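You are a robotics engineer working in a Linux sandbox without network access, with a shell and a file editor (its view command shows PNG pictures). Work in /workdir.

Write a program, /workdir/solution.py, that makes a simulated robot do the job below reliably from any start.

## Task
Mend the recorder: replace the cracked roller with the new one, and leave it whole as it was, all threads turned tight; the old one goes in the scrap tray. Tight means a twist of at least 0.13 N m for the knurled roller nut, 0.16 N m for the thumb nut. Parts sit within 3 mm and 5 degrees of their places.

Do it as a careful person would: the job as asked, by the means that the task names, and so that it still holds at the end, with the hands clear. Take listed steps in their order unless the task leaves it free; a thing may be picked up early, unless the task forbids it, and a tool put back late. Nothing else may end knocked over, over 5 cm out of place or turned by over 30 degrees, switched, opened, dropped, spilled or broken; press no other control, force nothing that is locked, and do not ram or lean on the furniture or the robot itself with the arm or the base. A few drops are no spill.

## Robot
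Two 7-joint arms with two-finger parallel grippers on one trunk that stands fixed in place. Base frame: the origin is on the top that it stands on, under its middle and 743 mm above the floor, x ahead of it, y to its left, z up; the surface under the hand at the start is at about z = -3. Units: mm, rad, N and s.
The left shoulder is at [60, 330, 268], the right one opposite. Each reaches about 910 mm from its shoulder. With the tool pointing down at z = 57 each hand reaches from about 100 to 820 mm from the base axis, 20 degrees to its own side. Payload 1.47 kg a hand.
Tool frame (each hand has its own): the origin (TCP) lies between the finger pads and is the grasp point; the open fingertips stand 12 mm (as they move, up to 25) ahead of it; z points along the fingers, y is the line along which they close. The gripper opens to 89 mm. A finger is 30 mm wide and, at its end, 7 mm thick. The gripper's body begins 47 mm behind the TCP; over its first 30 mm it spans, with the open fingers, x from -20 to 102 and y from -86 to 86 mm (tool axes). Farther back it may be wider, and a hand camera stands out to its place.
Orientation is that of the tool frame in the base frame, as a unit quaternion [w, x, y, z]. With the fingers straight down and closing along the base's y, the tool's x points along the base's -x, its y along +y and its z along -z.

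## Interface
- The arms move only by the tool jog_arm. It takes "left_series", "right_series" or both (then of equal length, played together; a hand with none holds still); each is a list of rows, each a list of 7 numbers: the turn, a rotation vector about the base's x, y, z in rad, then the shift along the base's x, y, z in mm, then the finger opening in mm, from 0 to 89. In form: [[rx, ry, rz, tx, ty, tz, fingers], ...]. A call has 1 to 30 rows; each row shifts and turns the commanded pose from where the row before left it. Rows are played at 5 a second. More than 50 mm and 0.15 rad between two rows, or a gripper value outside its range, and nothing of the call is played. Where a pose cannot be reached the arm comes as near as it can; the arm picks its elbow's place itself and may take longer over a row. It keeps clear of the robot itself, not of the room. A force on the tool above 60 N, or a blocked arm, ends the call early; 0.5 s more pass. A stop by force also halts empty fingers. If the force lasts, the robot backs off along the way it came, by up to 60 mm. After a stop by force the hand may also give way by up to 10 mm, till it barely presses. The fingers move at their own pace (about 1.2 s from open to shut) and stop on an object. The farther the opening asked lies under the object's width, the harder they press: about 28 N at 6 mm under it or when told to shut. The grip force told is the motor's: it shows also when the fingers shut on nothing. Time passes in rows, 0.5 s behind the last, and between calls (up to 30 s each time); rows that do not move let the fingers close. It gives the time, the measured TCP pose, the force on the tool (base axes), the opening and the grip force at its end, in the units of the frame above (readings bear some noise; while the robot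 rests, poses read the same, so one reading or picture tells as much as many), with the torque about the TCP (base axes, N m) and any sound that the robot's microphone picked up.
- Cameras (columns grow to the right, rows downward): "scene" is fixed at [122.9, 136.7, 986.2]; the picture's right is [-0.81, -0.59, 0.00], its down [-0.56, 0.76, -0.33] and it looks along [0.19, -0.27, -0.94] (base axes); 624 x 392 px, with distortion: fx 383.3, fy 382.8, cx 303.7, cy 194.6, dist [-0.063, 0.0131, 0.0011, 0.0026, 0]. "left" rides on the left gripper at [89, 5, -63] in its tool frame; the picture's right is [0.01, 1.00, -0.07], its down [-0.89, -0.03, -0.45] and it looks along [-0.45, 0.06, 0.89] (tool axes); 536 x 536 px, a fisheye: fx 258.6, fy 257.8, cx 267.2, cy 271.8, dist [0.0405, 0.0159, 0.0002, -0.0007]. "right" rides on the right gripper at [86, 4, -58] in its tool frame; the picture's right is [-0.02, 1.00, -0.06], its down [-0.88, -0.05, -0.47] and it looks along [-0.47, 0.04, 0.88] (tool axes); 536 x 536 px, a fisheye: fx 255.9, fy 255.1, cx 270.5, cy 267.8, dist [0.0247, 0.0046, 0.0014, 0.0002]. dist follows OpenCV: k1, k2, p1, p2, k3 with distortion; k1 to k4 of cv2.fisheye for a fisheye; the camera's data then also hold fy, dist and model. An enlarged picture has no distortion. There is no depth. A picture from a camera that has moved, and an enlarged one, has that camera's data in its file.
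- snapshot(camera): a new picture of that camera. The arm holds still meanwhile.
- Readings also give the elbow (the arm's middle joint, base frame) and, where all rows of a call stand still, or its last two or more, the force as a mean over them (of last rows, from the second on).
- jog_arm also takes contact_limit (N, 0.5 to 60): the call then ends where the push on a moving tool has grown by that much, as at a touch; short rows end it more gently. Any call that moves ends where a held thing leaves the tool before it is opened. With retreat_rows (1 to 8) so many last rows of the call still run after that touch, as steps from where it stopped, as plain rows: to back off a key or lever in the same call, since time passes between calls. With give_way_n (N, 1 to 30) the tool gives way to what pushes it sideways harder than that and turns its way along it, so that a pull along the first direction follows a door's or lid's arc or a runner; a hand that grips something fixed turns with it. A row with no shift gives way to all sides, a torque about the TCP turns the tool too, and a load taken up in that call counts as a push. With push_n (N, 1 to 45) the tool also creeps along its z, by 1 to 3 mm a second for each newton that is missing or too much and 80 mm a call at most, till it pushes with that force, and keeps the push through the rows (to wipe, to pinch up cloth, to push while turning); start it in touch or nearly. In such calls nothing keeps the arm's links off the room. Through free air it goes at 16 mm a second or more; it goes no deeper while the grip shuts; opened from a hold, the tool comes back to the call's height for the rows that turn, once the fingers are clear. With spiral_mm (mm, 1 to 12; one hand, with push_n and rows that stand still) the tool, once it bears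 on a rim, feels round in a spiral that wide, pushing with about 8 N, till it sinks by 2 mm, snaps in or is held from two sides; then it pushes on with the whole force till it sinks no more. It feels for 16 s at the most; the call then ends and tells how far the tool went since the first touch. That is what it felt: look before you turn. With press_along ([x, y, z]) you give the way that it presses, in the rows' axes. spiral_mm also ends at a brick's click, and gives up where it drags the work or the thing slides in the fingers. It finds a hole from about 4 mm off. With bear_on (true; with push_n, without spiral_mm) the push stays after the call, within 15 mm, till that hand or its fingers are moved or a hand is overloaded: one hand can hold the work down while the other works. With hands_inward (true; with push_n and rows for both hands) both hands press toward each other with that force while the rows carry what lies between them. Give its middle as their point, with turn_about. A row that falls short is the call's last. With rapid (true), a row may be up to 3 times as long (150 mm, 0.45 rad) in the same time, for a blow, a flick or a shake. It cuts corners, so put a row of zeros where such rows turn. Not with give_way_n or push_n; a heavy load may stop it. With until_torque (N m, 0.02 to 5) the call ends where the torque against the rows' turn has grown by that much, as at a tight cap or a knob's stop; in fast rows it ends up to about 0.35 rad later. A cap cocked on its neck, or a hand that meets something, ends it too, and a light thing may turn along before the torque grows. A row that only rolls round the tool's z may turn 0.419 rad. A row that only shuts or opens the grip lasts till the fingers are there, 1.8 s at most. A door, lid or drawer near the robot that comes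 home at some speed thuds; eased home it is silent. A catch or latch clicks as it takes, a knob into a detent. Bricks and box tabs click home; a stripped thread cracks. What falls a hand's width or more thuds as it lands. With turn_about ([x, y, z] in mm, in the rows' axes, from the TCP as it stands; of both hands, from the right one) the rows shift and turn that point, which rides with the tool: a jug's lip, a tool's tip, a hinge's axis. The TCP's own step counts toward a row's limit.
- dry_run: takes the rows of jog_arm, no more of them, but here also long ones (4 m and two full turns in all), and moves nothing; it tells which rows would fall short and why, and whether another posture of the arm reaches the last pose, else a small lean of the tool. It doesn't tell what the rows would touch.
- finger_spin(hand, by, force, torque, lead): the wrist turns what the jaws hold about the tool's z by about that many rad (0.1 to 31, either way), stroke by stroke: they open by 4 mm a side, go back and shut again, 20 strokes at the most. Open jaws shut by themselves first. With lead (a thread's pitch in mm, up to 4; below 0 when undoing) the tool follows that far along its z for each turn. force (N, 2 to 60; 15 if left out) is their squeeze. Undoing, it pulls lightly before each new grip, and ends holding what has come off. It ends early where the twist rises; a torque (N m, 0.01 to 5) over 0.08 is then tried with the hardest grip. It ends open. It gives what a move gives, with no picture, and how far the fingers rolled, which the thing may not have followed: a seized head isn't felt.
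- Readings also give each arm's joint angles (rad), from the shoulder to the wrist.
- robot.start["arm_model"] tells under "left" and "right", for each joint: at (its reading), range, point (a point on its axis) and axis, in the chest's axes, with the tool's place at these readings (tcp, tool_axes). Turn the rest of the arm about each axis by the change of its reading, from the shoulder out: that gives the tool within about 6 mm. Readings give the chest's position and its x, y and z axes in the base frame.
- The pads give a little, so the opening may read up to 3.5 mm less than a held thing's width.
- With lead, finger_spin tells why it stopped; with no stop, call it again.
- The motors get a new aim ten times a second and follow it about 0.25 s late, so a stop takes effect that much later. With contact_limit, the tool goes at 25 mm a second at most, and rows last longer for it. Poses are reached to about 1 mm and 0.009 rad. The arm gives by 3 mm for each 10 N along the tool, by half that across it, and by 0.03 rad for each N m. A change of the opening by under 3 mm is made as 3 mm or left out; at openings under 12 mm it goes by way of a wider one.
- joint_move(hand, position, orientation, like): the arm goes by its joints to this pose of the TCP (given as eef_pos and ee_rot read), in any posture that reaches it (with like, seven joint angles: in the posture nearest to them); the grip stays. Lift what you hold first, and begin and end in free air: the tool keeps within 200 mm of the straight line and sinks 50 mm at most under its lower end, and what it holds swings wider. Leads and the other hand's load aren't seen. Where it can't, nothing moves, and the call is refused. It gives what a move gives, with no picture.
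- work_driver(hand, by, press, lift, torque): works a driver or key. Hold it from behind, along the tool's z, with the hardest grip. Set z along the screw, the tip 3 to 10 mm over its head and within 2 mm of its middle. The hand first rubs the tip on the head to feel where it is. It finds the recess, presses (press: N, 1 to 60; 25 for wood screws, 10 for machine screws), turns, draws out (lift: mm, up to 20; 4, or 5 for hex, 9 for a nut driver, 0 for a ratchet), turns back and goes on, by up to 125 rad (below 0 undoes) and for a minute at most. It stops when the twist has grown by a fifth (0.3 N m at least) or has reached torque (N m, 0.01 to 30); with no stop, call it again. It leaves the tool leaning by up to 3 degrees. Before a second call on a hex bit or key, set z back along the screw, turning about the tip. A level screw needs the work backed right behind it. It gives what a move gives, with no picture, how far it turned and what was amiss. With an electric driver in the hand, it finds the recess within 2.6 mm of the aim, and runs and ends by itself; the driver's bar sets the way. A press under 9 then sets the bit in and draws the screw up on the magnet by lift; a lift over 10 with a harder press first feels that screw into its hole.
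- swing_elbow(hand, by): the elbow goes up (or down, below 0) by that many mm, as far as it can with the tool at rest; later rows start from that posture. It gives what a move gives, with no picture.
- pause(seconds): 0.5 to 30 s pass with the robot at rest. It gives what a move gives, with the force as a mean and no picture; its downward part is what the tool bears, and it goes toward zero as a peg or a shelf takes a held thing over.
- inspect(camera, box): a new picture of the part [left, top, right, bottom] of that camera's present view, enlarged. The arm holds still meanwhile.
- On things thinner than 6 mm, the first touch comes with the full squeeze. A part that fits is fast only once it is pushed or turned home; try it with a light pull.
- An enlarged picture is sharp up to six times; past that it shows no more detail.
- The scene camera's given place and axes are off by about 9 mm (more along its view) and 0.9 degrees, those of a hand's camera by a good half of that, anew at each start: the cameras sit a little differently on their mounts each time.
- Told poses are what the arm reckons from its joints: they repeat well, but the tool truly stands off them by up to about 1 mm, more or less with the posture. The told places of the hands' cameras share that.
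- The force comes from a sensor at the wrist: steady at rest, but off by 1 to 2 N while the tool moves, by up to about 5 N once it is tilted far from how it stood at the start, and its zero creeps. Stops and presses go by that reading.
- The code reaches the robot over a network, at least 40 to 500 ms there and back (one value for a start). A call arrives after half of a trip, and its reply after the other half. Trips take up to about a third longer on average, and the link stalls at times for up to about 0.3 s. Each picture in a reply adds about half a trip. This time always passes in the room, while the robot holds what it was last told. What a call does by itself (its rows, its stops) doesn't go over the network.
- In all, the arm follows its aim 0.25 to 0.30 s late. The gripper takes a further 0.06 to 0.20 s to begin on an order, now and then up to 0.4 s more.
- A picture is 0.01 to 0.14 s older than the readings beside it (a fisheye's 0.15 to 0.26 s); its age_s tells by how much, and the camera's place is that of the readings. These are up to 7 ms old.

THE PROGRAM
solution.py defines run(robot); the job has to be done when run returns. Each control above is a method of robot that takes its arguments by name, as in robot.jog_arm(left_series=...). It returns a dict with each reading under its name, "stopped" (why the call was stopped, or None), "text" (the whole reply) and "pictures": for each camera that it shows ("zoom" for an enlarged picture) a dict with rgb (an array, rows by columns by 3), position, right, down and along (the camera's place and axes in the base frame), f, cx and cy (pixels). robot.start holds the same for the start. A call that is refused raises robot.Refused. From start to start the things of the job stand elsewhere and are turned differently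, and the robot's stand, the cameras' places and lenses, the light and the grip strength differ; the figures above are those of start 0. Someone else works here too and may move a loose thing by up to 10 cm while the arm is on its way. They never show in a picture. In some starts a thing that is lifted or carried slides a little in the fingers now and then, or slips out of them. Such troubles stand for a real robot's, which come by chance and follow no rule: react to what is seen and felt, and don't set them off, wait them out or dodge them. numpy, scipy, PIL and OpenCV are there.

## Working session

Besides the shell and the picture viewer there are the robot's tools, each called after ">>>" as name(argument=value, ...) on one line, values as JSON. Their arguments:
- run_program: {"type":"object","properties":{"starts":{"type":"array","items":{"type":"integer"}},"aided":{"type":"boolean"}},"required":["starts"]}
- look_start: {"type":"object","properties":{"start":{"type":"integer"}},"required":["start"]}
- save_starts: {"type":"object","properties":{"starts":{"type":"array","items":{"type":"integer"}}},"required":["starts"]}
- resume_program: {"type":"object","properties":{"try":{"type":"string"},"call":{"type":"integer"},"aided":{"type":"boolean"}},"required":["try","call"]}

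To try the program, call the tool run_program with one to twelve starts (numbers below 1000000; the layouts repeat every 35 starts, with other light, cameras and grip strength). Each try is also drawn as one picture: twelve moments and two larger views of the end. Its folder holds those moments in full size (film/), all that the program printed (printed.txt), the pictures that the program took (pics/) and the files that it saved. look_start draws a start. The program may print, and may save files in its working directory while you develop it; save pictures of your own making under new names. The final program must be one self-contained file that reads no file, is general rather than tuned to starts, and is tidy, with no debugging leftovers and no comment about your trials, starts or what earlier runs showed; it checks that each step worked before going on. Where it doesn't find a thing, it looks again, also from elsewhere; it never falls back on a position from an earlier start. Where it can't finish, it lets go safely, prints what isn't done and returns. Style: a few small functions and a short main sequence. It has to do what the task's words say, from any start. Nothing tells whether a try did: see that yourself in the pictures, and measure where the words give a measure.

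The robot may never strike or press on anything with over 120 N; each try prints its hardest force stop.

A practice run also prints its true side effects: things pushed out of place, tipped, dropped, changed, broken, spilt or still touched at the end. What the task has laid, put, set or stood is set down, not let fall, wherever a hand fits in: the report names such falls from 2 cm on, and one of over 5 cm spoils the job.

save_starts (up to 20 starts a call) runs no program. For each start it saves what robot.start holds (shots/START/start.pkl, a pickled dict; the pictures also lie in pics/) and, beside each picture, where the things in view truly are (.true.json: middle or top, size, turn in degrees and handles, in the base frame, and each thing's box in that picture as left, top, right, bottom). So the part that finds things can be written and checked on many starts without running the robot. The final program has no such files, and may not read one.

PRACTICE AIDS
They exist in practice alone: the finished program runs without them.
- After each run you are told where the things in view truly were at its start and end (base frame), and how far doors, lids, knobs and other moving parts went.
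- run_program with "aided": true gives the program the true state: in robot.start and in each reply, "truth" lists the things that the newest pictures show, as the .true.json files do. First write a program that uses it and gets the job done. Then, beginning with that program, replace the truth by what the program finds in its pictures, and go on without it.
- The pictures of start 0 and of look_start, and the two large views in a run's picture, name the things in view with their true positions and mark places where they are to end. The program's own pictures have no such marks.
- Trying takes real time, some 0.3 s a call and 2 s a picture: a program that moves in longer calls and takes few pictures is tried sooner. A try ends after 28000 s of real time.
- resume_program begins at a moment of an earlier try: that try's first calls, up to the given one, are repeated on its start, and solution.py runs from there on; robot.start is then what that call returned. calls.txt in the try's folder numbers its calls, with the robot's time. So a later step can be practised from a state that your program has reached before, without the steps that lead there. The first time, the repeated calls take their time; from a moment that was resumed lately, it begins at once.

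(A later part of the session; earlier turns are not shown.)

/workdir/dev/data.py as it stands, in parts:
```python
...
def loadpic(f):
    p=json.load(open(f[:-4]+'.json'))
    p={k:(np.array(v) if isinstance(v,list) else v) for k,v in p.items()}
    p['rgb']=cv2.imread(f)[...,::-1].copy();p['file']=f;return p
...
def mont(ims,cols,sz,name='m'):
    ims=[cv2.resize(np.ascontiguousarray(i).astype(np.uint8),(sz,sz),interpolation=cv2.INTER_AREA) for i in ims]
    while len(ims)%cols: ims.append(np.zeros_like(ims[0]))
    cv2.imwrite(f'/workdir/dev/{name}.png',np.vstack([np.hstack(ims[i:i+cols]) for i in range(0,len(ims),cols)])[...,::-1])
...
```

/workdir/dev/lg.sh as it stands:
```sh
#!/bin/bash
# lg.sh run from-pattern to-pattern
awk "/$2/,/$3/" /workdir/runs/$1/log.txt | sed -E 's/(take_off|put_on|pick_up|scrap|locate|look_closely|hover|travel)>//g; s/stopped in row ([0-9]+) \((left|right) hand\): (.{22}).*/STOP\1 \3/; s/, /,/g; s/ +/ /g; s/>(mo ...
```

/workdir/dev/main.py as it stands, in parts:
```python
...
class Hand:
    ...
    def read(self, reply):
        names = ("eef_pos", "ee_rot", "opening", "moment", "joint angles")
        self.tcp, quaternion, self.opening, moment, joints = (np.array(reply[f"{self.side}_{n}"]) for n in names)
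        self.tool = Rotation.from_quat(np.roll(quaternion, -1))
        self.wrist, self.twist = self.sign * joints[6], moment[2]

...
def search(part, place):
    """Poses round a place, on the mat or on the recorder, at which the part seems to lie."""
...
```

>>> run_program(starts=[1,4,5,6,7,9,10,11,12,13,14,16], aided=true)

```text
start 1: the program ran to its end; ended at 1014 s after 600 calls; force stops 0; side effects: none; picture: runs/019_start1/film.png
truly, at the start (base frame, mm): new roller middle [377.0, -108.0, 13.0], turned 46.0 degrees; head cover middle [254.0, 126.0, 112.0], turned -87.0 degrees; thumb nut middle [251.0, 202.0, 134.0], turned -87.0 degrees; thumb nut middle [258.0, 49.0, 134.0], turned -87.0 degrees; scrap tray top [388.0, -189.0, 8.0], turned -166.0 degrees; scrap tray middle [388.0, -189.0, 16.0], turned -166.0 degrees; leaflet middle [590.0, -109.0, 125.0], turned -87.0 degrees; recorder middle [310.0, 128.0, 70.0], turned -87.0 degrees; recorder work board middle [314.0, 128.0, -2.0], turned -87.0 degrees
truly, at the end (base frame, mm): new roller middle [255.0, 93.0, 89.0], turned -127.0 degrees; nylon washer middle [255.0, 93.0, 101.0], turned -167.0 degrees; head cover middle [331.0, 421.0, 18.0], turned -87.0 degrees; knurled roller nut middle [309.0, 116.0, 80.0], turned -36.0 degrees; thumb nut middle [412.0, 403.0, 11.0], turned -56.0 degrees; thumb nut middle [413.0, 360.0, 11.0], turned 107.0 degrees; cracked roller middle [388.0, -189.0, 17.0], turned 108.0 degrees; scrap tray top [388.0, -189.0, 8.0], turned -166.0 degrees; scrap tray middle [388.0, -189.0, 16.0], turned -166.0 degrees; recorder middle [309.0, 127.0, 70.0], turned -87.0 degrees; recorder work board middle [314.0, 128.0, -2.0], turned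 -87.0 degrees; music stand desk middle [787.0, -481.0, 254.0], turned to 0.0 degrees (shut 0.0, open 55.0)
truly, parts that move: music stand desk turns from 0 (shut) to 55 (open) degrees: 0 at the start, 0 to 0 on the way, 0 at the end; snare drum third tension screw turns from 0 (shut) to 360 (open) degrees: -0 at the start, -0 to -0 on the way, -0 at the end; snare drum second tension screw turns from 0 (shut) to 360 (open) degrees: -0 at the start, -0 to -0 on the way, -0 at the end; snare drum fourth tension screw turns from 0 (shut) to 360 (open) degrees: -0 at the start, -0 to -0 on the way, -0 at the end
Trying again: the washer slipped out of the fingers.
Trying again: the fingers cannot get down beside the washer.
Trying again: the fingers cannot get down beside the washer.
Trying again: the cracked roller slipped out of the fingers.
Trying again: the roller nut slipped out of the fingers.
Trying again: the fingers cannot get down beside the roller nut.
Trying again: the fingers cannot get down beside the roller nut.
Trying again: the fingers cannot get down beside the roller nut.
Trying again: the fingers cannot get down beside the roller nut.
Trying again: the fingers cannot get down beside the roller nut.
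Trying again: the fingers cannot get down beside the roller nut.
The recorder is not mended: the fingers cannot get down beside the roller nut. Not done: right thumb nut, left thumb nut, head cover, roller nut.
calls 600 t 1013.7 real 1694

start 4: the program ran to its end; ended at 520 s after 348 calls; force stops 0; side effects: none; picture: runs/019_start4/film.png
truly, at the start (base frame, mm): new roller middle [383.0, -87.0, 16.0], turned -36.0 degrees; head cover middle [266.0, 135.0, 107.0], turned -82.0 degrees; thumb nut middle [256.0, 205.0, 127.0], turned -82.0 degrees; thumb nut middle [276.0, 65.0, 127.0], turned -82.0 degrees; scrap tray top [471.0, -134.0, 12.0], turned 90.0 degrees; leaflet middle [619.0, -66.0, 129.0], turned -82.0 degrees; scrap tray middle [471.0, -134.0, 19.0], turned 90.0 degrees; recorder middle [317.0, 142.0, 68.0], turned -82.0 degrees; recorder work board middle [321.0, 143.0, 2.0], turned -82.0 degrees; microphone stand boom middle [872.0, 68.0, 321.0], turned to -0.0 degrees (shut 0.0, open 50.0)
truly, at the end (base frame, mm): new roller middle [383.0, -87.0, 16.0], turned -36.0 degrees; head cover middle [266.0, 135.0, 107.0], turned -82.0 degrees; thumb nut middle [425.0, 408.0, 14.0], turned 109.0 degrees; thumb nut middle [390.0, 365.0, 14.0], turned -180.0 degrees; scrap tray top [471.0, -134.0, 12.0], turned 90.0 degrees; recorder middle [316.0, 142.0, 68.0], turned -82.0 degrees; scrap tray middle [471.0, -134.0, 19.0], turned 90.0 degrees; recorder work board middle [321.0, 143.0, 2.0], turned -82.0 degrees
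truly, parts that move: microphone stand boom turns from 0 (shut) to 50 (open) degrees: -0 at the start, -0 to -0 on the way, -0 at the end; snare drum third tension screw turns from 0 (shut) to 360 (open) degrees: -0 at the start, -0 to -0 on the way, -0 at the end; snare drum second tension screw turns from 0 (shut) to 360 (open) degrees: -0 at the start, -0 to -0 on the way, -0 at the end
Trying again: the left thumb nut slipped out of the fingers.
Trying again: the left thumb nut slipped out of the fingers.
Trying again: the left thumb nut was not found.
Trying again: the left thumb nut was not found.
Trying again: the fingers cannot get down beside the left thumb nut.
Trying again: the fingers cannot get down beside the left thumb nut.
Trying again: the fingers cannot get down beside the left thumb nut.
The recorder is not mended: the fingers cannot get down beside the left thumb nut. Not done: right thumb nut, left thumb nut, head cover, roller nut, washer, cracked roller, new roller.
calls 348 t 520.3 real 1043

start 5: the program ran to its end; ended at 950 s after 577 calls; force stops 0; side effects: none; picture: runs/019_start5/film.png
truly, at the start (base frame, mm): new roller middle [414.0, -147.0, 18.0], turned 76.0 degrees; head cover middle [294.0, 86.0, 111.0], turned -82.0 degrees; thumb nut middle [284.0, 157.0, 131.0], turned -82.0 degrees; thumb nut middle [304.0, 14.0, 131.0], turned -82.0 degrees; scrap tray top [483.0, -170.0, 14.0], turned -80.0 degrees; recorder middle [346.0, 93.0, 71.0], turned -82.0 degrees; scrap tray middle [483.0, -170.0, 21.0], turned -80.0 degrees; recorder work board middle [351.0, 94.0, 4.0], turned -82.0 degrees; leaflet middle [647.0, -118.0, 131.0], turned -82.0 degrees
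truly, at the end (base frame, mm): new roller middle [414.0, -147.0, 18.0], turned 76.0 degrees; nylon washer middle [299.0, 55.0, 100.0], turned -82.0 degrees; head cover middle [340.0, 370.0, 23.0], turned -82.0 degrees; knurled roller nut middle [353.0, 239.0, 85.0], turned -143.0 degrees; thumb nut middle [418.0, 358.0, 16.0], turned 82.0 degrees; thumb nut middle [423.0, 320.0, 16.0], turned -172.0 degrees; cracked roller middle [299.0, 55.0, 89.0], turned -82.0 degrees; scrap tray top [483.0, -170.0, 14.0], turned -80.0 degrees; scrap tray middle [483.0, -170.0, 21.0], turned -80.0 degrees; leaflet middle [647.0, -118.0, 131.0], turned -82.0 degrees; recorder middle [346.0, 92.0, 71.0], turned -82.0 degrees; recorder work board middle [351.0, 93.0, 4.0], turned -82.0 degrees
truly, parts that move: snare drum third tension screw turns from 0 (shut) to 360 (open) degrees: -0 at the start, -0 to -0 on the way, -0 at the end; snare drum second tension screw turns from 0 (shut) to 360 (open) degrees: -0 at the start, -0 to -0 on the way, -0 at the end
Trying again: the right thumb nut slipped out of the fingers.
Trying again: the left thumb nut slipped out of the fingers.
Trying again: the roller nut slipped out of the fingers.
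Trying again: the roller nut was not found.
Trying again: the roller nut was not found.
Trying again: the roller nut was not found.
Trying again: the roller nut was not found.
Trying again: the fingers missed the roller nut.
Trying again: the fingers missed the roller nut.
The recorder is not mended: the left hand did not get to [ 409. -155.  164.]. Not done: right thumb nut, left thumb nut, head cover, roller nut, washer, cracked roller, new roller.
calls 577 t 950.2 real 1740

start 6: the program ran to its end; ended at 282 s after 170 calls; force stops 0; side effects: none; picture: runs/019_start6/film.png
truly, at the start (base frame, mm): new roller middle [354.0, -210.0, 12.0], turned 87.0 degrees; head cover middle [313.0, 49.0, 101.0], turned -102.0 degrees; thumb nut middle [328.0, 116.0, 120.0], turned -102.0 degrees; thumb nut middle [299.0, -18.0, 120.0], turned -102.0 degrees; scrap tray top [411.0, -261.0, 8.0], turned 78.0 degrees; recorder middle [362.0, 38.0, 62.0], turned -102.0 degrees; scrap tray middle [411.0, -261.0, 14.0], turned 78.0 degrees; leaflet middle [573.0, -263.0, 125.0], turned -102.0 degrees; recorder work board middle [366.0, 37.0, -2.0], turned -102.0 degrees
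truly, at the end (base frame, mm): new roller middle [354.0, -210.0, 12.0], turned 87.0 degrees; head cover middle [313.0, 48.0, 101.0], turned -102.0 degrees; thumb nut middle [327.0, 115.0, 120.0], turned -102.0 degrees; thumb nut middle [354.0, 45.0, 73.0], turned 68.0 degrees; scrap tray top [411.0, -261.0, 8.0], turned 78.0 degrees; scrap tray middle [411.0, -261.0, 14.0], turned 78.0 degrees; leaflet middle [573.0, -263.0, 125.0], turned -102.0 degrees; music stand desk middle [668.0, -672.0, 254.0], turned to 0.0 degrees (shut 0.0, open 55.0); snare drum second tension screw middle [456.0, 594.0, -44.0], turned to -0.0 degrees (shut 0.0, open 360.0)
truly, parts that move: music stand desk turns from 0 (shut) to 55 (open) degrees: 0 at the start, 0 to 0 on the way, 0 at the end; snare drum second tension screw turns from 0 (shut) to 360 (open) degrees: -0 at the start, -0 to -0 on the way, -0 at the end
Trying again: the right thumb nut slipped out of the fingers.
Trying again: the left hand did not get to [356.  45. 112.].
Trying again: the left hand did not get to [356.  44. 112.].
Trying again: the left hand did not get to [356.  45. 111.].
Trying again: the left hand did not get to [356.  45. 111.].
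Trying again: the left hand did not get to [356.  45. 111.].
Trying again: the left hand did not get to [355.  45. 111.].
The recorder is not mended: the left hand did not get to [355.  45. 111.]. Not done: right thumb nut, left thumb nut, head cover, roller nut, washer, cracked roller, new roller.
calls 170 t 282.2 real 610

start 7: the program ran to its end; ended at 538 s after 484 calls; force stops 0; side effects: reeler thumb1 on the floor; picture: runs/019_start7/film.png
truly, at the start (base frame, mm): new roller middle [414.0, -138.0, 20.0], turned -75.0 degrees; head cover middle [283.0, 101.0, 118.0], turned -81.0 degrees; thumb nut middle [270.0, 176.0, 139.0], turned -81.0 degrees; thumb nut middle [295.0, 27.0, 139.0], turned -81.0 degrees; scrap tray top [487.0, -167.0, 16.0], turned 98.0 degrees; recorder middle [337.0, 110.0, 76.0], turned -81.0 degrees; recorder work board middle [342.0, 111.0, 6.0], turned -81.0 degrees; scrap tray middle [487.0, -167.0, 23.0], turned 98.0 degrees; leaflet middle [644.0, -92.0, 133.0], turned -81.0 degrees
truly, at the end (base frame, mm): new roller middle [414.0, -138.0, 20.0], turned -75.0 degrees; head cover middle [283.0, 101.0, 118.0], turned -81.0 degrees; thumb nut middle [270.0, 176.0, 139.0], turned -81.0 degrees; scrap tray top [487.0, -167.0, 16.0], turned 98.0 degrees; scrap tray middle [487.0, -167.0, 23.0], turned 98.0 degrees; recorder middle [337.0, 110.0, 76.0], turned -81.0 degrees; recorder work board middle [342.0, 111.0, 6.0], turned -81.0 degrees
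truly, parts that move: snare drum third tension screw turns from 0 (shut) to 360 (open) degrees: 0 at the start, 0 to 0 on the way, 0 at the end; snare drum second tension screw turns from 0 (shut) to 360 (open) degrees: 0 at the start, 0 to 0 on the way, 0 at the end
Trying again: the right thumb nut slipped out of the fingers.
Trying again: the right thumb nut was not found.
Trying again: the right thumb nut was not found.
Trying again: the right thumb nut was not found.
Trying again: the right thumb nut was not found.
Trying again: the right thumb nut was not found.
Trying again: the right thumb nut was not found.
The recorder is not mended: the right thumb nut was not found. Not done: right thumb nut, left thumb nut, head cover, roller nut, washer, cracked roller, new roller.
calls 484 t 538.3 real 1065

start 9: the program ran to its end; ended at 937 s after 640 calls; force stops 0; side effects: reeler worn was dropped, not set down; picture: runs/019_start9/film.png
truly, at the start (base frame, mm): new roller middle [425.0, -128.0, 17.0], turned -170.0 degrees; head cover middle [297.0, 105.0, 110.0], turned -82.0 degrees; thumb nut middle [287.0, 176.0, 129.0], turned -82.0 degrees; thumb nut middle [307.0, 35.0, 129.0], turned -82.0 degrees; scrap tray top [413.0, -211.0, 13.0], turned -171.0 degrees; recorder middle [348.0, 113.0, 70.0], turned -82.0 degrees; scrap tray middle [413.0, -211.0, 21.0], turned -171.0 degrees; recorder work board middle [353.0, 113.0, 3.0], turned -82.0 degrees; leaflet middle [649.0, -98.0, 130.0], turned -82.0 degrees
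truly, at the end (base frame, mm): new roller middle [425.0, -128.0, 17.0], turned -170.0 degrees; nylon washer middle [408.0, 455.0, 11.0], turned -82.0 degrees; head cover middle [343.0, 387.0, 22.0], turned -82.0 degrees; knurled roller nut middle [414.0, 415.0, 14.0], turned 24.0 degrees; thumb nut middle [419.0, 375.0, 15.0], turned 5.0 degrees; thumb nut middle [425.0, 336.0, 15.0], turned 123.0 degrees; cracked roller middle [347.0, -95.0, 25.0], turned -133.0 degrees; scrap tray top [413.0, -211.0, 13.0], turned -171.0 degrees; scrap tray middle [413.0, -211.0, 21.0], turned -171.0 degrees; recorder middle [348.0, 112.0, 70.0], turned -82.0 degrees
truly, parts that move: snare drum third tension screw turns from 0 (shut) to 360 (open) degrees: -0 at the start, -0 to -0 on the way, -0 at the end; snare drum second tension screw turns from 0 (shut) to 360 (open) degrees: -0 at the start, -0 to -0 on the way, -0 at the end; snare drum fourth tension screw turns from 0 (shut) to 360 (open) degrees: -0 at the start, -0 to -0 on the way, -0 at the end
Trying again: the right thumb nut slipped out of the fingers.
Trying again: the roller nut slipped out of the fingers.
Trying again: the cracked roller slipped out of the fingers.
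Trying again: the cracked roller was not found.
Trying again: the cracked roller was not found.
Trying again: the cracked roller was not found.
Trying again: the cracked roller was not found.
Trying again: the cracked roller was not found.
Trying again: the cracked roller was not found.
The recorder is not mended: the cracked roller was not found. Not done: right thumb nut, left thumb nut, head cover, roller nut, washer, cracked roller, new roller.
calls 640 t 936.7 real 1765

start 10: the program ran to its end; ended at 937 s after 612 calls; force stops 0; side effects: reeler worn was dropped, not set down; picture: runs/019_start10/film.png
truly, at the start (base frame, mm): new roller middle [397.0, -115.0, 11.0], turned -164.0 degrees; head cover middle [267.0, 120.0, 108.0], turned -80.0 degrees; thumb nut middle [254.0, 194.0, 129.0], turned -80.0 degrees; thumb nut middle [280.0, 47.0, 129.0], turned -80.0 degrees; scrap tray top [476.0, -142.0, 7.0], turned 93.0 degrees; recorder middle [320.0, 130.0, 66.0], turned -80.0 degrees; scrap tray middle [476.0, -142.0, 14.0], turned 93.0 degrees; leaflet middle [628.0, -71.0, 123.0], turned -80.0 degrees; recorder work board middle [325.0, 130.0, -3.0], turned -80.0 degrees
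truly, at the end (base frame, mm): new roller middle [397.0, -115.0, 11.0], turned -164.0 degrees; head cover middle [305.0, 417.0, 17.0], turned -80.0 degrees; thumb nut middle [385.0, 408.0, 9.0], turned -71.0 degrees; thumb nut middle [393.0, 368.0, 9.0], turned -55.0 degrees; cracked roller middle [265.0, -77.0, 19.0], turned 179.0 degrees; scrap tray top [476.0, -142.0, 7.0], turned 93.0 degrees; recorder middle [321.0, 129.0, 66.0], turned -80.0 degrees; scrap tray middle [476.0, -142.0, 14.0], turned 93.0 degrees; recorder work board middle [325.0, 130.0, -3.0], turned -80.0 degrees
truly, parts that move: snare drum third tension screw turns from 0 (shut) to 360 (open) degrees: -0 at the start, -0 to -0 on the way, -0 at the end; snare drum second tension screw turns from 0 (shut) to 360 (open) degrees: -0 at the start, -0 to -0 on the way, -0 at the end; snare drum fourth tension screw turns from 0 (shut) to 360 (open) degrees: -0 at the start, -0 to -0 on the way, -0 at the end; music stand desk turns from 0 (shut) to 55 (open) degrees: 0 at the start, 0 to 0 on the way, 0 at the end
Trying again: the left thumb nut slipped out of the fingers.
Trying again: the fingers cannot get down beside the left thumb nut.
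Trying again: the fingers cannot get down beside the left thumb nut.
Trying again: the fingers cannot get down beside the left thumb nut.
Trying again: the cracked roller slipped out of the fingers.
Trying again: the cracked roller was not found.
Trying again: the cracked roller was not found.
Trying again: the cracked roller was not found.
Trying again: the cracked roller was not found.
Trying again: the cracked roller was not found.
Trying again: the cracked roller was not found.
The recorder is not mended: the cracked roller was not found. Not done: right thumb nut, left thumb nut, head cover, roller nut, washer, cracked roller, new roller.
calls 612 t 937.3 real 1677

start 11: the program ran to its end; ended at 304 s after 210 calls; force stops 0; side effects: none; picture: runs/019_start11/film.png
truly, at the start (base frame, mm): new roller middle [324.0, -165.0, 18.0], turned 77.0 degrees; head cover middle [226.0, 75.0, 114.0], turned -90.0 degrees; thumb nut middle [226.0, 149.0, 135.0], turned -90.0 degrees; thumb nut middle [226.0, 0.0, 135.0], turned -90.0 degrees; scrap tray top [290.0, -259.0, 13.0], turned 121.0 degrees; recorder middle [280.0, 74.0, 73.0], turned -90.0 degrees; leaflet middle [549.0, -176.0, 130.0], turned -90.0 degrees; scrap tray middle [290.0, -259.0, 19.0], turned 121.0 degrees; recorder work board middle [285.0, 74.0, 3.0], turned -90.0 degrees
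truly, at the end (base frame, mm): new roller middle [324.0, -165.0, 18.0], turned 77.0 degrees; head cover middle [226.0, 75.0, 114.0], turned -90.0 degrees; thumb nut middle [226.0, 149.0, 135.0], turned -90.0 degrees; thumb nut middle [265.0, 79.0, 84.0], turned -170.0 degrees; scrap tray top [290.0, -259.0, 13.0], turned 121.0 degrees; scrap tray middle [290.0, -259.0, 19.0], turned 121.0 degrees; leaflet middle [549.0, -176.0, 130.0], turned -90.0 degrees; music stand desk middle [728.0, -556.0, 259.0], turned to 0.0 degrees (shut 0.0, open 55.0); recorder middle [280.0, 75.0, 73.0], turned -90.0 degrees
truly, parts that move: music stand desk turns from 0 (shut) to 55 (open) degrees: 0 at the start, 0 to 0 on the way, 0 at the end; snare drum third tension screw turns from 0 (shut) to 360 (open) degrees: -0 at the start, -0 to -0 on the way, -0 at the end
Trying again: the right thumb nut slipped out of the fingers.
Trying again: the left hand did not get to [265.  79. 124.].
Trying again: the left hand did not get to [265.  79. 124.].
Trying again: the fingers cannot get down beside the right thumb nut.
Trying again: the fingers cannot get down beside the right thumb nut.
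Trying again: the left hand did not get to [265.  79. 125.].
Trying again: the left hand did not get to [265.  79. 124.].
The recorder is not mended: the left hand did not get to [265.  79. 125.]. Not done: right thumb nut, left thumb nut, head cover, roller nut, washer, cracked roller, new roller.
calls 210 t 304.0 real 620

start 12: the program ran to its end; ended at 614 s after 355 calls; force stops 0; side effects: none; picture: runs/019_start12/film.png
truly, at the start (base frame, mm): new roller middle [428.0, -115.0, 18.0], turned 15.0 degrees; head cover middle [285.0, 102.0, 104.0], turned -77.0 degrees; thumb nut middle [270.0, 167.0, 123.0], turned -77.0 degrees; thumb nut middle [301.0, 37.0, 123.0], turned -77.0 degrees; scrap tray top [505.0, -137.0, 14.0], turned 103.0 degrees; scrap tray middle [505.0, -137.0, 21.0], turned 103.0 degrees; recorder middle [332.0, 113.0, 67.0], turned -77.0 degrees; leaflet middle [652.0, -67.0, 132.0], turned -77.0 degrees; recorder work board middle [336.0, 114.0, 5.0], turned -77.0 degrees
truly, at the end (base frame, mm): new roller middle [428.0, -115.0, 18.0], turned 15.0 degrees; nylon washer middle [291.0, 74.0, 94.0], turned -76.0 degrees; head cover middle [304.0, 369.0, 23.0], turned -76.0 degrees; knurled roller nut middle [307.0, 142.0, 77.0], turned -156.0 degrees; thumb nut middle [375.0, 365.0, 17.0], turned 28.0 degrees; thumb nut middle [383.0, 329.0, 17.0], turned 127.0 degrees; cracked roller middle [291.0, 74.0, 84.0], turned -76.0 degrees; scrap tray top [505.0, -137.0, 14.0], turned 103.0 degrees; recorder middle [332.0, 112.0, 67.0], turned -76.0 degrees; scrap tray middle [505.0, -137.0, 21.0], turned 103.0 degrees; recorder work board middle [336.0, 114.0, 5.0], turned -77.0 degrees
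truly, parts that move: snare drum third tension screw turns from 0 (shut) to 360 (open) degrees: -0 at the start, -0 to -0 on the way, -0 at the end; snare drum second tension screw turns from 0 (shut) to 360 (open) degrees: -0 at the start, -0 to -0 on the way, -0 at the end
Trying again: the left thumb nut slipped out of the fingers.
Trying again: the roller nut slipped out of the fingers.
Trying again: the fingers missed the roller nut.
Trying again: the fingers missed the roller nut.
Trying again: the fingers missed the roller nut.
Trying again: the fingers missed the roller nut.
Trying again: the fingers missed the roller nut.
Trying again: the fingers cannot get down beside the roller nut.
The recorder is not mended: the fingers cannot get down beside the roller nut. Not done: right thumb nut, left thumb nut, head cover, roller nut, washer, cracked roller, new roller.
calls 355 t 613.9 real 1254

start 13: the program ran to its end; ended at 775 s after 465 calls; force stops 0; side effects: none; picture: runs/019_start13/film.png
truly, at the start (base frame, mm): new roller middle [398.0, -175.0, 14.0], turned -68.0 degrees; head cover middle [285.0, 64.0, 105.0], turned -85.0 degrees; thumb nut middle [278.0, 135.0, 125.0], turned -85.0 degrees; thumb nut middle [292.0, -6.0, 125.0], turned -85.0 degrees; scrap tray top [471.0, -224.0, 9.0], turned 80.0 degrees; recorder middle [336.0, 69.0, 66.0], turned -85.0 degrees; recorder work board middle [341.0, 70.0, 0.0], turned -85.0 degrees; scrap tray middle [471.0, -224.0, 16.0], turned 80.0 degrees; leaflet middle [628.0, -154.0, 127.0], turned -85.0 degrees
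truly, at the end (base frame, mm): nylon washer middle [310.0, 100.0, 73.0], turned -157.0 degrees; head cover middle [341.0, 341.0, 19.0], turned -85.0 degrees; thumb nut middle [416.0, 326.0, 12.0], turned 148.0 degrees; thumb nut middle [420.0, 287.0, 12.0], turned 172.0 degrees; cracked roller middle [471.0, -223.0, 18.0], turned -14.0 degrees; scrap tray top [471.0, -224.0, 9.0], turned 80.0 degrees; scrap tray middle [471.0, -224.0, 16.0], turned 80.0 degrees; leaflet middle [628.0, -154.0, 127.0], turned -85.0 degrees
truly, parts that move: snare drum second tension screw turns from 0 (shut) to 360 (open) degrees: -0 at the start, -0 to -0 on the way, -0 at the end; snare drum third tension screw turns from 0 (shut) to 360 (open) degrees: -0 at the start, -0 to -0 on the way, -0 at the end; snare drum fourth tension screw turns from 0 (shut) to 360 (open) degrees: -0 at the start, -0 to -0 on the way, -0 at the end; music stand desk turns from 0 (shut) to 55 (open) degrees: 0 at the start, 0 to 0 on the way, 0 at the end
Trying again: the left thumb nut slipped out of the fingers.
Trying again: the new roller slipped out of the fingers.
Trying again: the fingers cannot get down beside the new roller.
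Trying again: the fingers cannot get down beside the new roller.
Trying again: the fingers cannot get down beside the new roller.
Trying again: the washer slipped out of the fingers.
Trying again: the fingers cannot get down beside the washer.
Trying again: the fingers cannot get down beside the washer.
Trying again: the fingers cannot get down beside the washer.
Trying again: the fingers cannot get down beside the washer.
Trying again: the fingers cannot get down beside the washer.
Trying again: the fingers cannot get down beside the washer.
The recorder is not mended: the fingers cannot get down beside the washer. Not done: right thumb nut, left thumb nut, head cover, roller nut, washer.
calls 465 t 775.4 real 1350

start 14: the program ran to its end; ended at 694 s after 468 calls; force stops 0; side effects: none; picture: runs/019_start14/film.png
truly, at the start (base frame, mm): new roller middle [340.0, -198.0, 16.0], turned -8.0 degrees; head cover middle [277.0, 59.0, 108.0], turned -94.0 degrees; thumb nut middle [282.0, 130.0, 128.0], turned -94.0 degrees; thumb nut middle [272.0, -13.0, 128.0], turned -94.0 degrees; scrap tray top [407.0, -253.0, 11.0], turned 87.0 degrees; recorder middle [329.0, 55.0, 69.0], turned -94.0 degrees; recorder work board middle [333.0, 54.0, 2.0], turned -94.0 degrees; scrap tray middle [407.0, -253.0, 18.0], turned 87.0 degrees; leaflet middle [579.0, -214.0, 128.0], turned -94.0 degrees
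truly, at the end (base frame, mm): new roller middle [340.0, -198.0, 16.0], turned -8.0 degrees; head cover middle [277.0, 58.0, 108.0], turned -94.0 degrees; thumb nut middle [284.0, 154.0, 79.0], turned -102.0 degrees; thumb nut middle [450.0, 260.0, 14.0], turned -113.0 degrees; scrap tray top [407.0, -253.0, 11.0], turned 87.0 degrees; scrap tray middle [407.0, -253.0, 18.0], turned 87.0 degrees; leaflet middle [579.0, -214.0, 128.0], turned -94.0 degrees; music stand desk middle [731.0, -606.0, 258.0], turned to 0.0 degrees (shut 0.0, open 55.0); snare drum second tension screw middle [345.0, 618.0, -41.0], turned to 0.0 degrees (shut 0.0, open 360.0)
truly, parts that move: music stand desk turns from 0 (shut) to 55 (open) degrees: 0 at the start, 0 to 0 on the way, 0 at the end; snare drum second tension screw turns from 0 (shut) to 360 (open) degrees: 0 at the start, 0 to 0 on the way, 0 at the end; snare drum third tension screw turns from 0 (shut) to 360 (open) degrees: 0 at the start, 0 to 0 on the way, 0 at the end
Trying again: the right thumb nut slipped out of the fingers.
Trying again: the fingers cannot get down beside the right thumb nut.
Trying again: the fingers cannot get down beside the right thumb nut.
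Trying again: the left thumb nut slipped out of the fingers.
Trying again: the left thumb nut slipped out of the fingers.
Trying again: the left thumb nut was not found.
Trying again: the left thumb nut was not found.
Trying again: the left hand did not get to [284. 154. 118.].
Trying again: the left thumb nut was not found.
Trying again: the left hand did not get to [284. 154. 118.].
The recorder is not mended: the left thumb nut was not found. Not done: right thumb nut, left thumb nut, head cover, roller nut, washer, cracked roller, new roller.
calls 468 t 694.0 real 1362

start 16: the program ran to its end; ended at 674 s after 537 calls; force stops 0; side effects: none; picture: runs/019_start16/film.png
truly, at the start (base frame, mm): new roller middle [351.0, -250.0, 11.0], turned 50.0 degrees; head cover middle [301.0, 28.0, 110.0], turned -95.0 degrees; thumb nut middle [307.0, 104.0, 131.0], turned -95.0 degrees; thumb nut middle [294.0, -48.0, 131.0], turned -95.0 degrees; scrap tray top [439.0, -308.0, 6.0], turned 99.0 degrees; scrap tray middle [439.0, -308.0, 13.0], turned 99.0 degrees; leaflet middle [603.0, -249.0, 123.0], turned -95.0 degrees; recorder middle [356.0, 23.0, 67.0], turned -95.0 degrees; recorder work board middle [361.0, 23.0, -4.0], turned -95.0 degrees
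truly, at the end (base frame, mm): new roller middle [351.0, -250.0, 11.0], turned 50.0 degrees; head cover middle [300.0, 27.0, 110.0], turned -95.0 degrees; thumb nut middle [327.0, 128.0, 79.0], turned -32.0 degrees; thumb nut middle [489.0, 239.0, 9.0], turned 8.0 degrees; scrap tray top [439.0, -308.0, 6.0], turned 99.0 degrees; scrap tray middle [439.0, -308.0, 13.0], turned 99.0 degrees; leaflet middle [603.0, -249.0, 123.0], turned -95.0 degrees; snare drum second tension screw middle [380.0, 586.0, -46.0], turned to -0.0 degrees (shut 0.0, open 360.0)
truly, parts that move: snare drum second tension screw turns from 0 (shut) to 360 (open) degrees: -0 at the start, -0 to -0 on the way, -0 at the end; snare drum third tension screw turns from 0 (shut) to 360 (open) degrees: -0 at the start, -0 to -0 on the way, -0 at the end
Trying again: the left thumb nut slipped out of the fingers.
Trying again: the left thumb nut was not found.
Trying again: the left thumb nut was not found.
Trying again: the left thumb nut was not found.
Trying again: the left thumb nut was not found.
Trying again: the left thumb nut was not found.
Trying again: the left thumb nut was not found.
The recorder is not mended: the left thumb nut was not found. Not done: right thumb nut, left thumb nut, head cover, roller nut, washer, cracked roller, new roller.
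calls 537 t 674.4 real 1311
```

```bash
cd /workdir/dev && cat > drops.py <<'E'
import re,glob,sys,numpy as np
np.set_printoptions(precision=0,suppress=True)
def cal(run):
    l=[l for l in open(f'/workdir/runs/{run}/log.txt') if l.startswith('CAL left')][0]
    p=[float(x) for x in re.findall(r'\[([^]]*)\]',l)[2].split()];return np.array(p),float(l.split()[-1])
def loc(p,k,q):
    d=np.array(q)-p[:3];c,s=np.cos(p[3]),np.sin(p[3]);return (np.array([c*d[0]+s*d[1],-s*d[0]+c*d[1],d[2]])/k).round().astype(int)
if __name__=='__main__':
  for run in sorted(glob.glob(f'/workdir/runs/{sys.argv[1]}*')):
    run=run.split('/')[-1];L=open(f'/workdir/runs/{run}/log.txt').read().split('\n');p,k=cal(run)
    for i,l in enumerate(L):
        if l.startswith('LOOSEN'): print(run[9:],l)
        if l.startswith('TROUBLE') and 'slipped' in l:
            name=l[12:l.index(' slipped')];key=name.replace('left ','').replace('right ','')
            j=i-1
            while j>i-25 and not L[j].startswith('DROP'): j-=1
            inj=L[j].startswith('DROP') and not any('TROUBLE' in x for x in L[j:i]);at=eval(re.search(r'\[[^]]*\]',L[i-1])[0])
            e=i+1
            while e<len(L) and not L[e].startswith('=====') and 'slipped' not in L[e]: e+=1
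            T=[x for x in L[(j if inj else i):e] if 'TRUE' in x and key in x]
            tr=[x.split()[2][:4]+x.split()[-3][:3] for x in L[i+1:e] if x.startswith('TROUBLE')]
            print(run[9:],name,'inj' if inj else 'NAT '+L[i-1].split()[3][-40:],L[i-1].split()[0],loc(p,k,at),'->',*( (loc(p,k,eval(re.search(r'\[[^]]*\]',T[0])[0])),T[0][T[0].index('tilt'):].split('[')[0]) if T else ()),len(tr),'OK' if e<len(L) and L[e].startswith('==') else 'x')
E
python3 drops.py 019
cat > t5.py <<'E'
from data import *
import main,drops
ims=[]
for run,n in (('019_start1',-1),('019_start9',0)):
    fs=sorted(glob.glob(f'/workdir/runs/{run}/pics/*_zoom.png'),key=lambda f:int(f.split('/')[-1].split('_')[0]))
    L=[l for l in open(f'/workdir/runs/{run}/log.txt') if 'look [' in l and l[0].isdigit()]
    F=[f for f,l in zip(fs,L) if 'search>scout' in l]
    ims+=[loadpic(f)['rgb'] for f in (F[:2]+F[-1:] if n else F[2:5])]
mont(ims,3,500)
E
python3 t5.py
```

```text
1 washer inj 234 [ 38  55 169] -> [29 28 69] tilt 0  2 OK
1 cracked roller inj 288 [  69 -198  168] -> [  51 -225    8] tilt 0  0 OK
1 roller nut inj 402 [ -1 -30 169] -> [ 51 -11  71] tilt 180  7 x
10 left thumb nut inj 151 [145 238 170] -> [126 218   6] tilt 0  3 OK
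10 cracked roller inj 298 [  86 -170  170] -> [ -34 -188   16] tilt 90  7 x
11 right thumb nut inj 96 [ 58  30 171] -> [  0  73 123] tilt 0  7 x
12 left thumb nut inj 158 [142 236 175] -> [120 208   9] tilt 0  0 OK
12 roller nut inj 248 [ 45  61 174] -> [34 36 74] tilt 0  7 x
13 left thumb nut inj 135 [161 254 171] -> [149 251   7] tilt 0  0 OK
13 new roller inj 300 [  32 -110  171] -> [  37 -119   76] tilt 0  3 OK
13 washer NAT put_on>travel>move>steer 385 [  7 -14 172] -> [29 34 69] tilt 0  7 x
14 right thumb nut inj 91 [ 98 104 171] -> [82 73 86] tilt 0  2 OK
14 left thumb nut inj 175 [ 33 110 172] -> [ 10  85 122] tilt 0  0 x
14 left thumb nut NAT ake_off>set_down>hover>travel>move>steer 192 [ 14  91 171] -> [ 0 97 72] tilt 180  6 x
16 left thumb nut inj 153 [ 28 105 169] -> [17 97 74] tilt 180  7 x
4 left thumb nut inj 134 [159 256 171] -> [144 240   7] tilt 0  0 x
4 left thumb nut NAT ake_off>set_down>hover>travel>move>steer 151 [143 240 172] -> [200 254   7] tilt 180  6 x
5 right thumb nut inj 97 [ 22 -31 171] -> [  9 -54 123] tilt 0  0 OK
5 left thumb nut inj 167 [113 200 171] -> [100 188   6] tilt 0  0 OK
5 roller nut inj 262 [ 96 164 171] -> [ 80 144  76] tilt 90  8 x
6 right thumb nut inj 102 [ 62  37 174] -> [ -1  72 122] tilt 0  7 x
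7 right thumb nut inj 100 [148 195 169] -> [ -91  641 -711] tilt 0  7 x
9 right thumb nut inj 102 [160 215 172] -> [157 182   6] tilt 0  0 OK
9 roller nut inj 261 [ 42  56 171] -> [36 30 72] tilt 0  0 OK
9 cracked roller inj 326 [  50 -242  172] -> [  22 -208   17] tilt 90  7 x
```

View /workdir/dev/m.png

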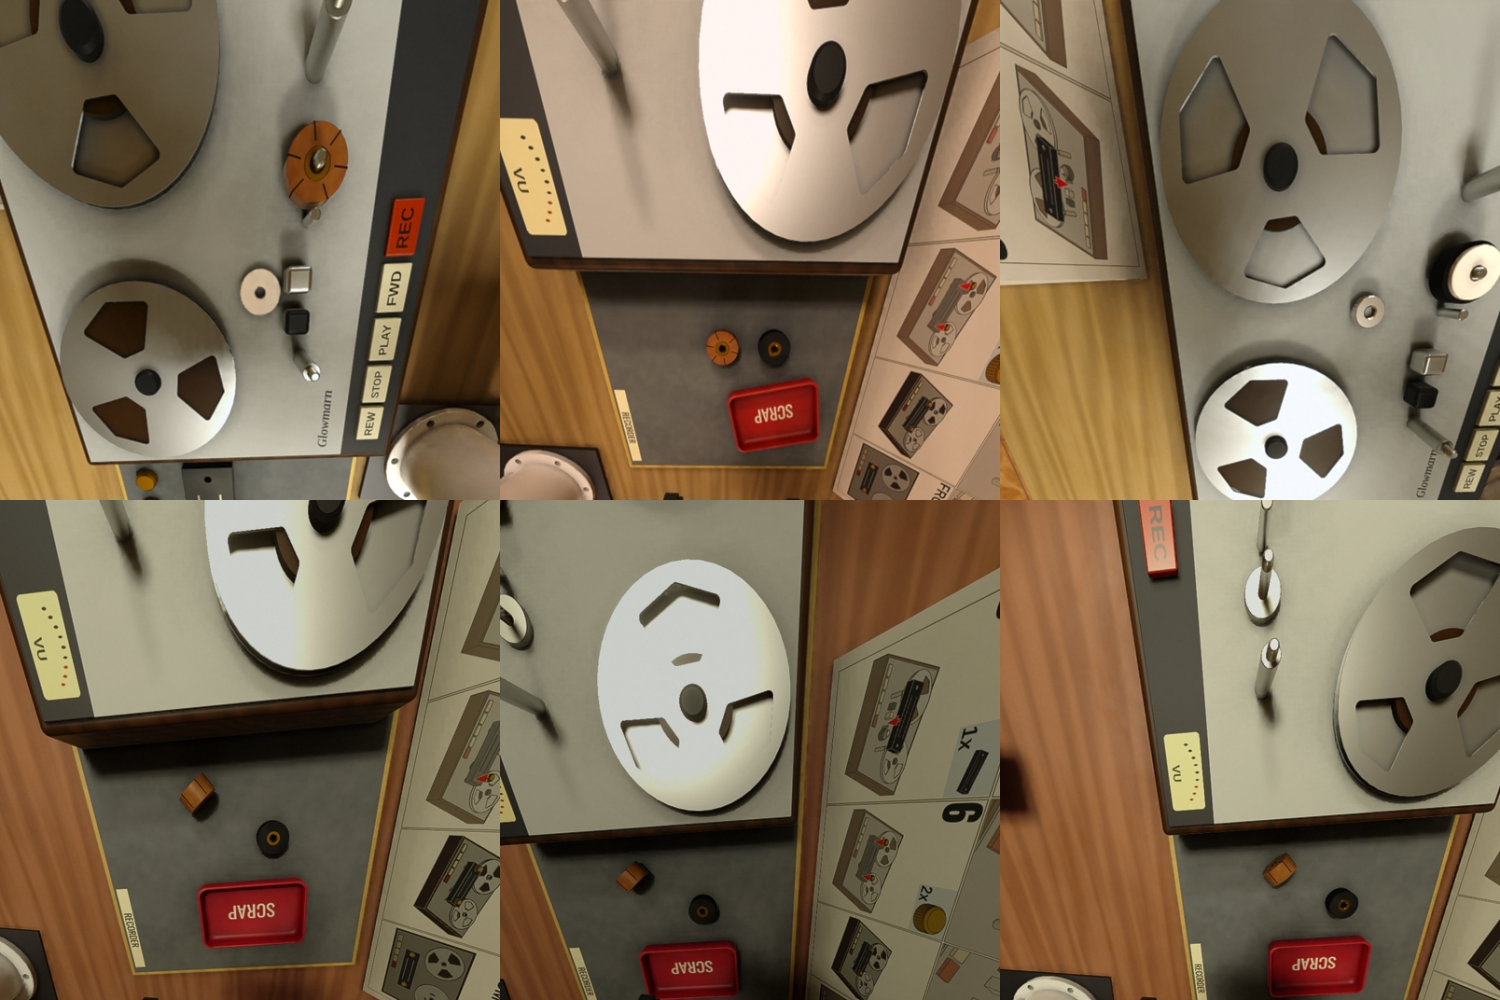

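```bash
cd /workdir; dev/lg.sh 019_start13 "^379 " "^385 "; echo; dev/lg.sh 019_start14 "^184 " "^192 "; echo; dev/lg.sh 019_start4 "^142 " "^151 "; echo; dev/lg.sh 019_start10 "^158 " "^186 " | grep -v "look \["; grep -h "held thing" runs/019_start4/log.txt | cut -c150-400
```

```text
379 658.8 l straddle>touch>feel [408.8,404.7,33.8] tl [-1 1] j7 1.084 op 35.1 F [0.6,-0.2,0.5] Mz -0.02
380 660.3 l straddle>touch>feel [408.9,405.1,30.2] tl [-1 1] j7 1.065 op 35.1 F [0.4,-0.6,1.4] Mz -0.03 STOP5 the force on the tool 
381 661.1 l straddle>move>steer [409.5,404.4,31.5] tl [-1 1] j7 1.072 op 35.1 F [0.5,-0.5,0.4] Mz -0.03
382 662.6 l grasp [409.6,404.3,31.5] tl [-1 1] j7 1.072 op 26.4 F [0.6,-0.5,0.5] Mz -0.03
383 663.6 l feel [409.5,404.2,36.9] tl [-1 1] j7 1.093 op 26.4 F [0.7,-0.4,0.1] Mz -0.03
384 665.2 l move>steer [409.6,404.5,174.0] tl [-1 1] j7 1.042 op 26.4 F [0.6,-0.6,0.2] Mz -0.02
385 668.9 l move>steer [293.2,51.4,172.9] tl [-2 4] j7 1.777 op 0.0 F [0.9,-0.5,0.5] Mz -0.01 STOP16 the held thing left th

184 spot>scout>look [186,276,311,378] (536,536)
 fit 39 [292.99 141.76 134.6 ] d [ 0.04 -0.26 -0.31] ang [47.1 0. 0. ] score 0.78
185 340.0 l straddle>move>steer [293.1,140.8,181.3] tl [3 3] j7 1.089 op 32.0 F [0.4,-0.1,0.0] Mz 0.0
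186 342.4 l straddle>touch>feel [293.3,141.6,150.5] tl [1 3] j7 1.077 op 32.0 F [0.5,0.0,0.0] Mz -0.01
187 344.1 l straddle>touch>feel [293.5,141.4,146.7] tl [1 3] j7 1.079 op 32.0 F [0.5,0.0,0.7] Mz 0.0 STOP5 the force on the tool 
188 345.1 l straddle>move>steer [293.4,141.4,150.1] tl [3 3] j7 1.079 op 32.0 F [0.5,-0.3,0.0] Mz -0.01
189 346.6 l grasp [293.4,141.4,150.0] tl [3 3] j7 1.079 op 22.7 F [0.4,-0.3,0.1] Mz -0.01
190 347.8 l feel [293.0,141.8,154.0] tl [3 3] j7 1.079 op 22.7 F [0.5,-0.1,-0.4] Mz 0.0
191 348.8 l set_down>move>steer [292.9,142.5,176.5] tl [3 3] j7 1.08 op 21.2 F [0.5,-0.1,0.3] Mz -0.01
192 349.6 l set_down>move>steer [297.4,147.2,176.4] tl [3 4] j7 1.082 op 0.0 F [0.5,0.1,-0.1] Mz -0.01 STOP1 the held thing left th

142 265.7 l move>steer [371.9,387.0,176.6] tl [-4 1] j7 1.361 op 32.0 F [-0.2,0.1,0.0] Mz 0.01
143 270.6 l move>steer [372.2,386.0,67.8] tl [-3 -1] j7 1.407 op 32.0 F [0.0,-0.2,-0.1] Mz 0.01
144 spot>scout>look [234,218,349,317] (536,536)
 fit 31 [372.53 386.21 20.02] d [-0.01 -0.14 -0.59] ang [113.1 0. 0. ] score 0.79
145 271.8 l straddle>move>steer [372.4,386.2,68.2] tl [-4 1] j7 1.407 op 32.0 F [0.0,0.0,0.1] Mz 0.01
146 274.0 l straddle>touch>feel [372.4,385.8,36.4] tl [-3 -1] j7 1.494 op 32.0 F [-0.2,0.0,-0.3] Mz 0.0
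147 275.6 l straddle>touch>feel [372.8,386.3,32.5] tl [-3 -1] j7 1.52 op 32.0 F [0.1,-0.5,0.5] Mz 0.0 STOP5 the force on the tool 
148 276.4 l straddle>move>steer [372.8,386.3,35.6] tl [-3 -1] j7 1.501 op 32.0 F [0.1,0.0,-0.4] Mz 0.01
149 277.9 l grasp [372.7,386.5,35.6] tl [-1 -2] j7 1.494 op 22.4 F [-0.2,0.0,0.0] Mz 0.01
150 278.9 l feel [372.5,386.7,40.5] tl [-1 -2] j7 1.464 op 22.4 F [-0.1,0.0,-0.7] Mz 0.01
151 280.1 l set_down>move>steer [372.0,386.7,175.6] tl [6 1] j7 1.351 op 0.0 F [-0.5,-0.1,0.0] Mz 0.01 STOP3 the held thing left th

159 331.5 l move>steer [356.0,362.9,176.6] tl [-3 0] j7 1.499 op 32.8 F [-0.2,0.5,-0.5] Mz 0.0
160 336.9 l move>steer [357.6,363.2,63.6] tl [-4 1] j7 1.504 op 32.8 F [0.0,0.4,-0.2] Mz 0.01
 fit 30 [357.08 364.08 15.89] d [-0.49 0.6 -1.29] ang [91.2 0. 0. ] score 0.80
162 338.6 l straddle>move>steer [357.5,364.9,63.6] tl [-1 1] j7 1.499 op 32.8 F [0.1,0.5,0.4] Mz 0.0
163 341.5 l straddle>touch>feel [356.8,365.3,32.9] tl [-1 1] j7 1.511 op 32.8 F [-0.6,0.4,0.6] Mz 0.0 STOP8 the force on the tool 
TROUBLE the fingers cannot get down beside the left thumb nut
164 343.2 l move>steer [356.4,365.1,178.0] tl [3 0] j7 1.485 op 32.8 F [-0.3,0.6,-0.1] Mz 0.0
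165 344.5 l move>steer [357.4,365.8,178.0] tl [-2 1] j7 2.039 op 32.8 F [-0.2,0.7,-0.1] Mz -0.01
166 349.9 l move>steer [356.6,364.8,63.6] tl [-4 0] j7 2.059 op 32.8 F [-0.1,0.6,-0.1] Mz 0.01
 TRUE thumb nut [393.0,368.0,9.0] yaw -55.0 tilt 0 [3.0,16.0]
 fit 31 [357.5 364.26 16.12] d [ 0.44 -0.88 -1.06] ang [126.8 0. 0. ] score 0.84
168 351.6 l straddle>move>steer [356.8,364.8,63.9] tl [-2 1] j7 2.059 op 32.8 F [-0.1,0.5,-0.1] Mz 0.0
169 354.1 l straddle>touch>feel [356.9,365.1,40.5] tl [-2 1] j7 2.079 op 33.3 F [0.2,0.6,0.6] Mz 0.0 STOP8 the force on the tool 
TROUBLE the fingers cannot get down beside the left thumb nut
170 355.7 l move>steer [355.5,365.5,177.3] tl [ 8 -2] j7 2.025 op 32.8 F [0.1,0.7,-0.4] Mz -0.01
171 357.4 l move>steer [357.2,365.6,177.5] tl [ 4 -2] j7 0.929 op 32.8 F [0.0,0.9,0.0] Mz 0.0
172 362.8 l move>steer [357.1,364.8,64.2] tl [4 0] j7 0.929 op 32.8 F [-0.2,0.7,-0.1] Mz 0.0
 fit 32 [357.42 364.33 16.06] d [ 0.45 -0.64 -1.12] ang [56.9 0. 0. ] score 0.80
174 364.4 l straddle>move>steer [358.0,365.4,64.4] tl [4 0] j7 0.929 op 32.8 F [-0.3,0.5,-0.1] Mz 0.0
175 367.0 l straddle>touch>feel [357.9,365.2,40.7] tl [4 0] j7 0.929 op 32.8 F [-0.1,0.5,-0.2] Mz -0.01 STOP9 the force on the tool 
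TROUBLE the fingers cannot get down beside the left thumb nut
176 368.7 l move>steer [358.6,364.8,177.1] tl [-1 2] j7 0.93 op 32.8 F [-0.1,0.6,-0.2] Mz 0.0
177 370.6 l move>steer [357.8,365.3,177.8] tl [ 2 -2] j7 2.491 op 32.8 F [-0.3,0.8,-0.4] Mz 0.0
178 376.2 l move>steer [358.0,365.0,64.4] tl [ 0 -2] j7 2.522 op 32.8 F [-0.1,0.7,-0.4] Mz 0.0
 fit 33 [357.51 364.09 16.2 ] d [-0.41 -1.01 -0.98] ang [156.4 0. 0. ] score 0.83
180 377.9 l straddle>move>steer [357.1,364.0,64.4] tl [ 0 -2] j7 2.522 op 32.8 F [-0.1,0.7,-0.3] Mz 0.0
181 380.6 l straddle>touch>feel [356.6,364.4,31.9] tl [ 0 -2] j7 2.571 op 32.8 F [-0.2,0.6,-0.3] Mz 0.0
182 382.5 l straddle>touch>feel [357.2,364.7,27.3] tl [0 0] j7 2.585 op 32.8 F [-0.3,0.6,0.1] Mz 0.01 STOP5 the force on the tool 
183 383.6 l straddle>move>steer [356.3,364.0,30.4] tl [0 0] j7 2.574 op 32.8 F [0.1,0.7,-0.2] Mz 0.0
184 385.1 l grasp [357.1,364.6,30.2] tl [ 0 -2] j7 2.574 op 23.5 F [-0.2,1.0,-0.3] Mz -0.01
185 386.3 l feel [357.0,364.3,34.8] tl [ 0 -2] j7 2.564 op 23.5 F [0.0,0.7,-0.8] Mz -0.01
186 388.0 l set_down>move>steer [356.1,364.5,177.4] tl [ 0 -2] j7 2.482 op 23.5 F [-0.1,0.3,-0.6] Mz -0.01
ft hand): the held thing left the tool; the commanded pose is now the measured one
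```

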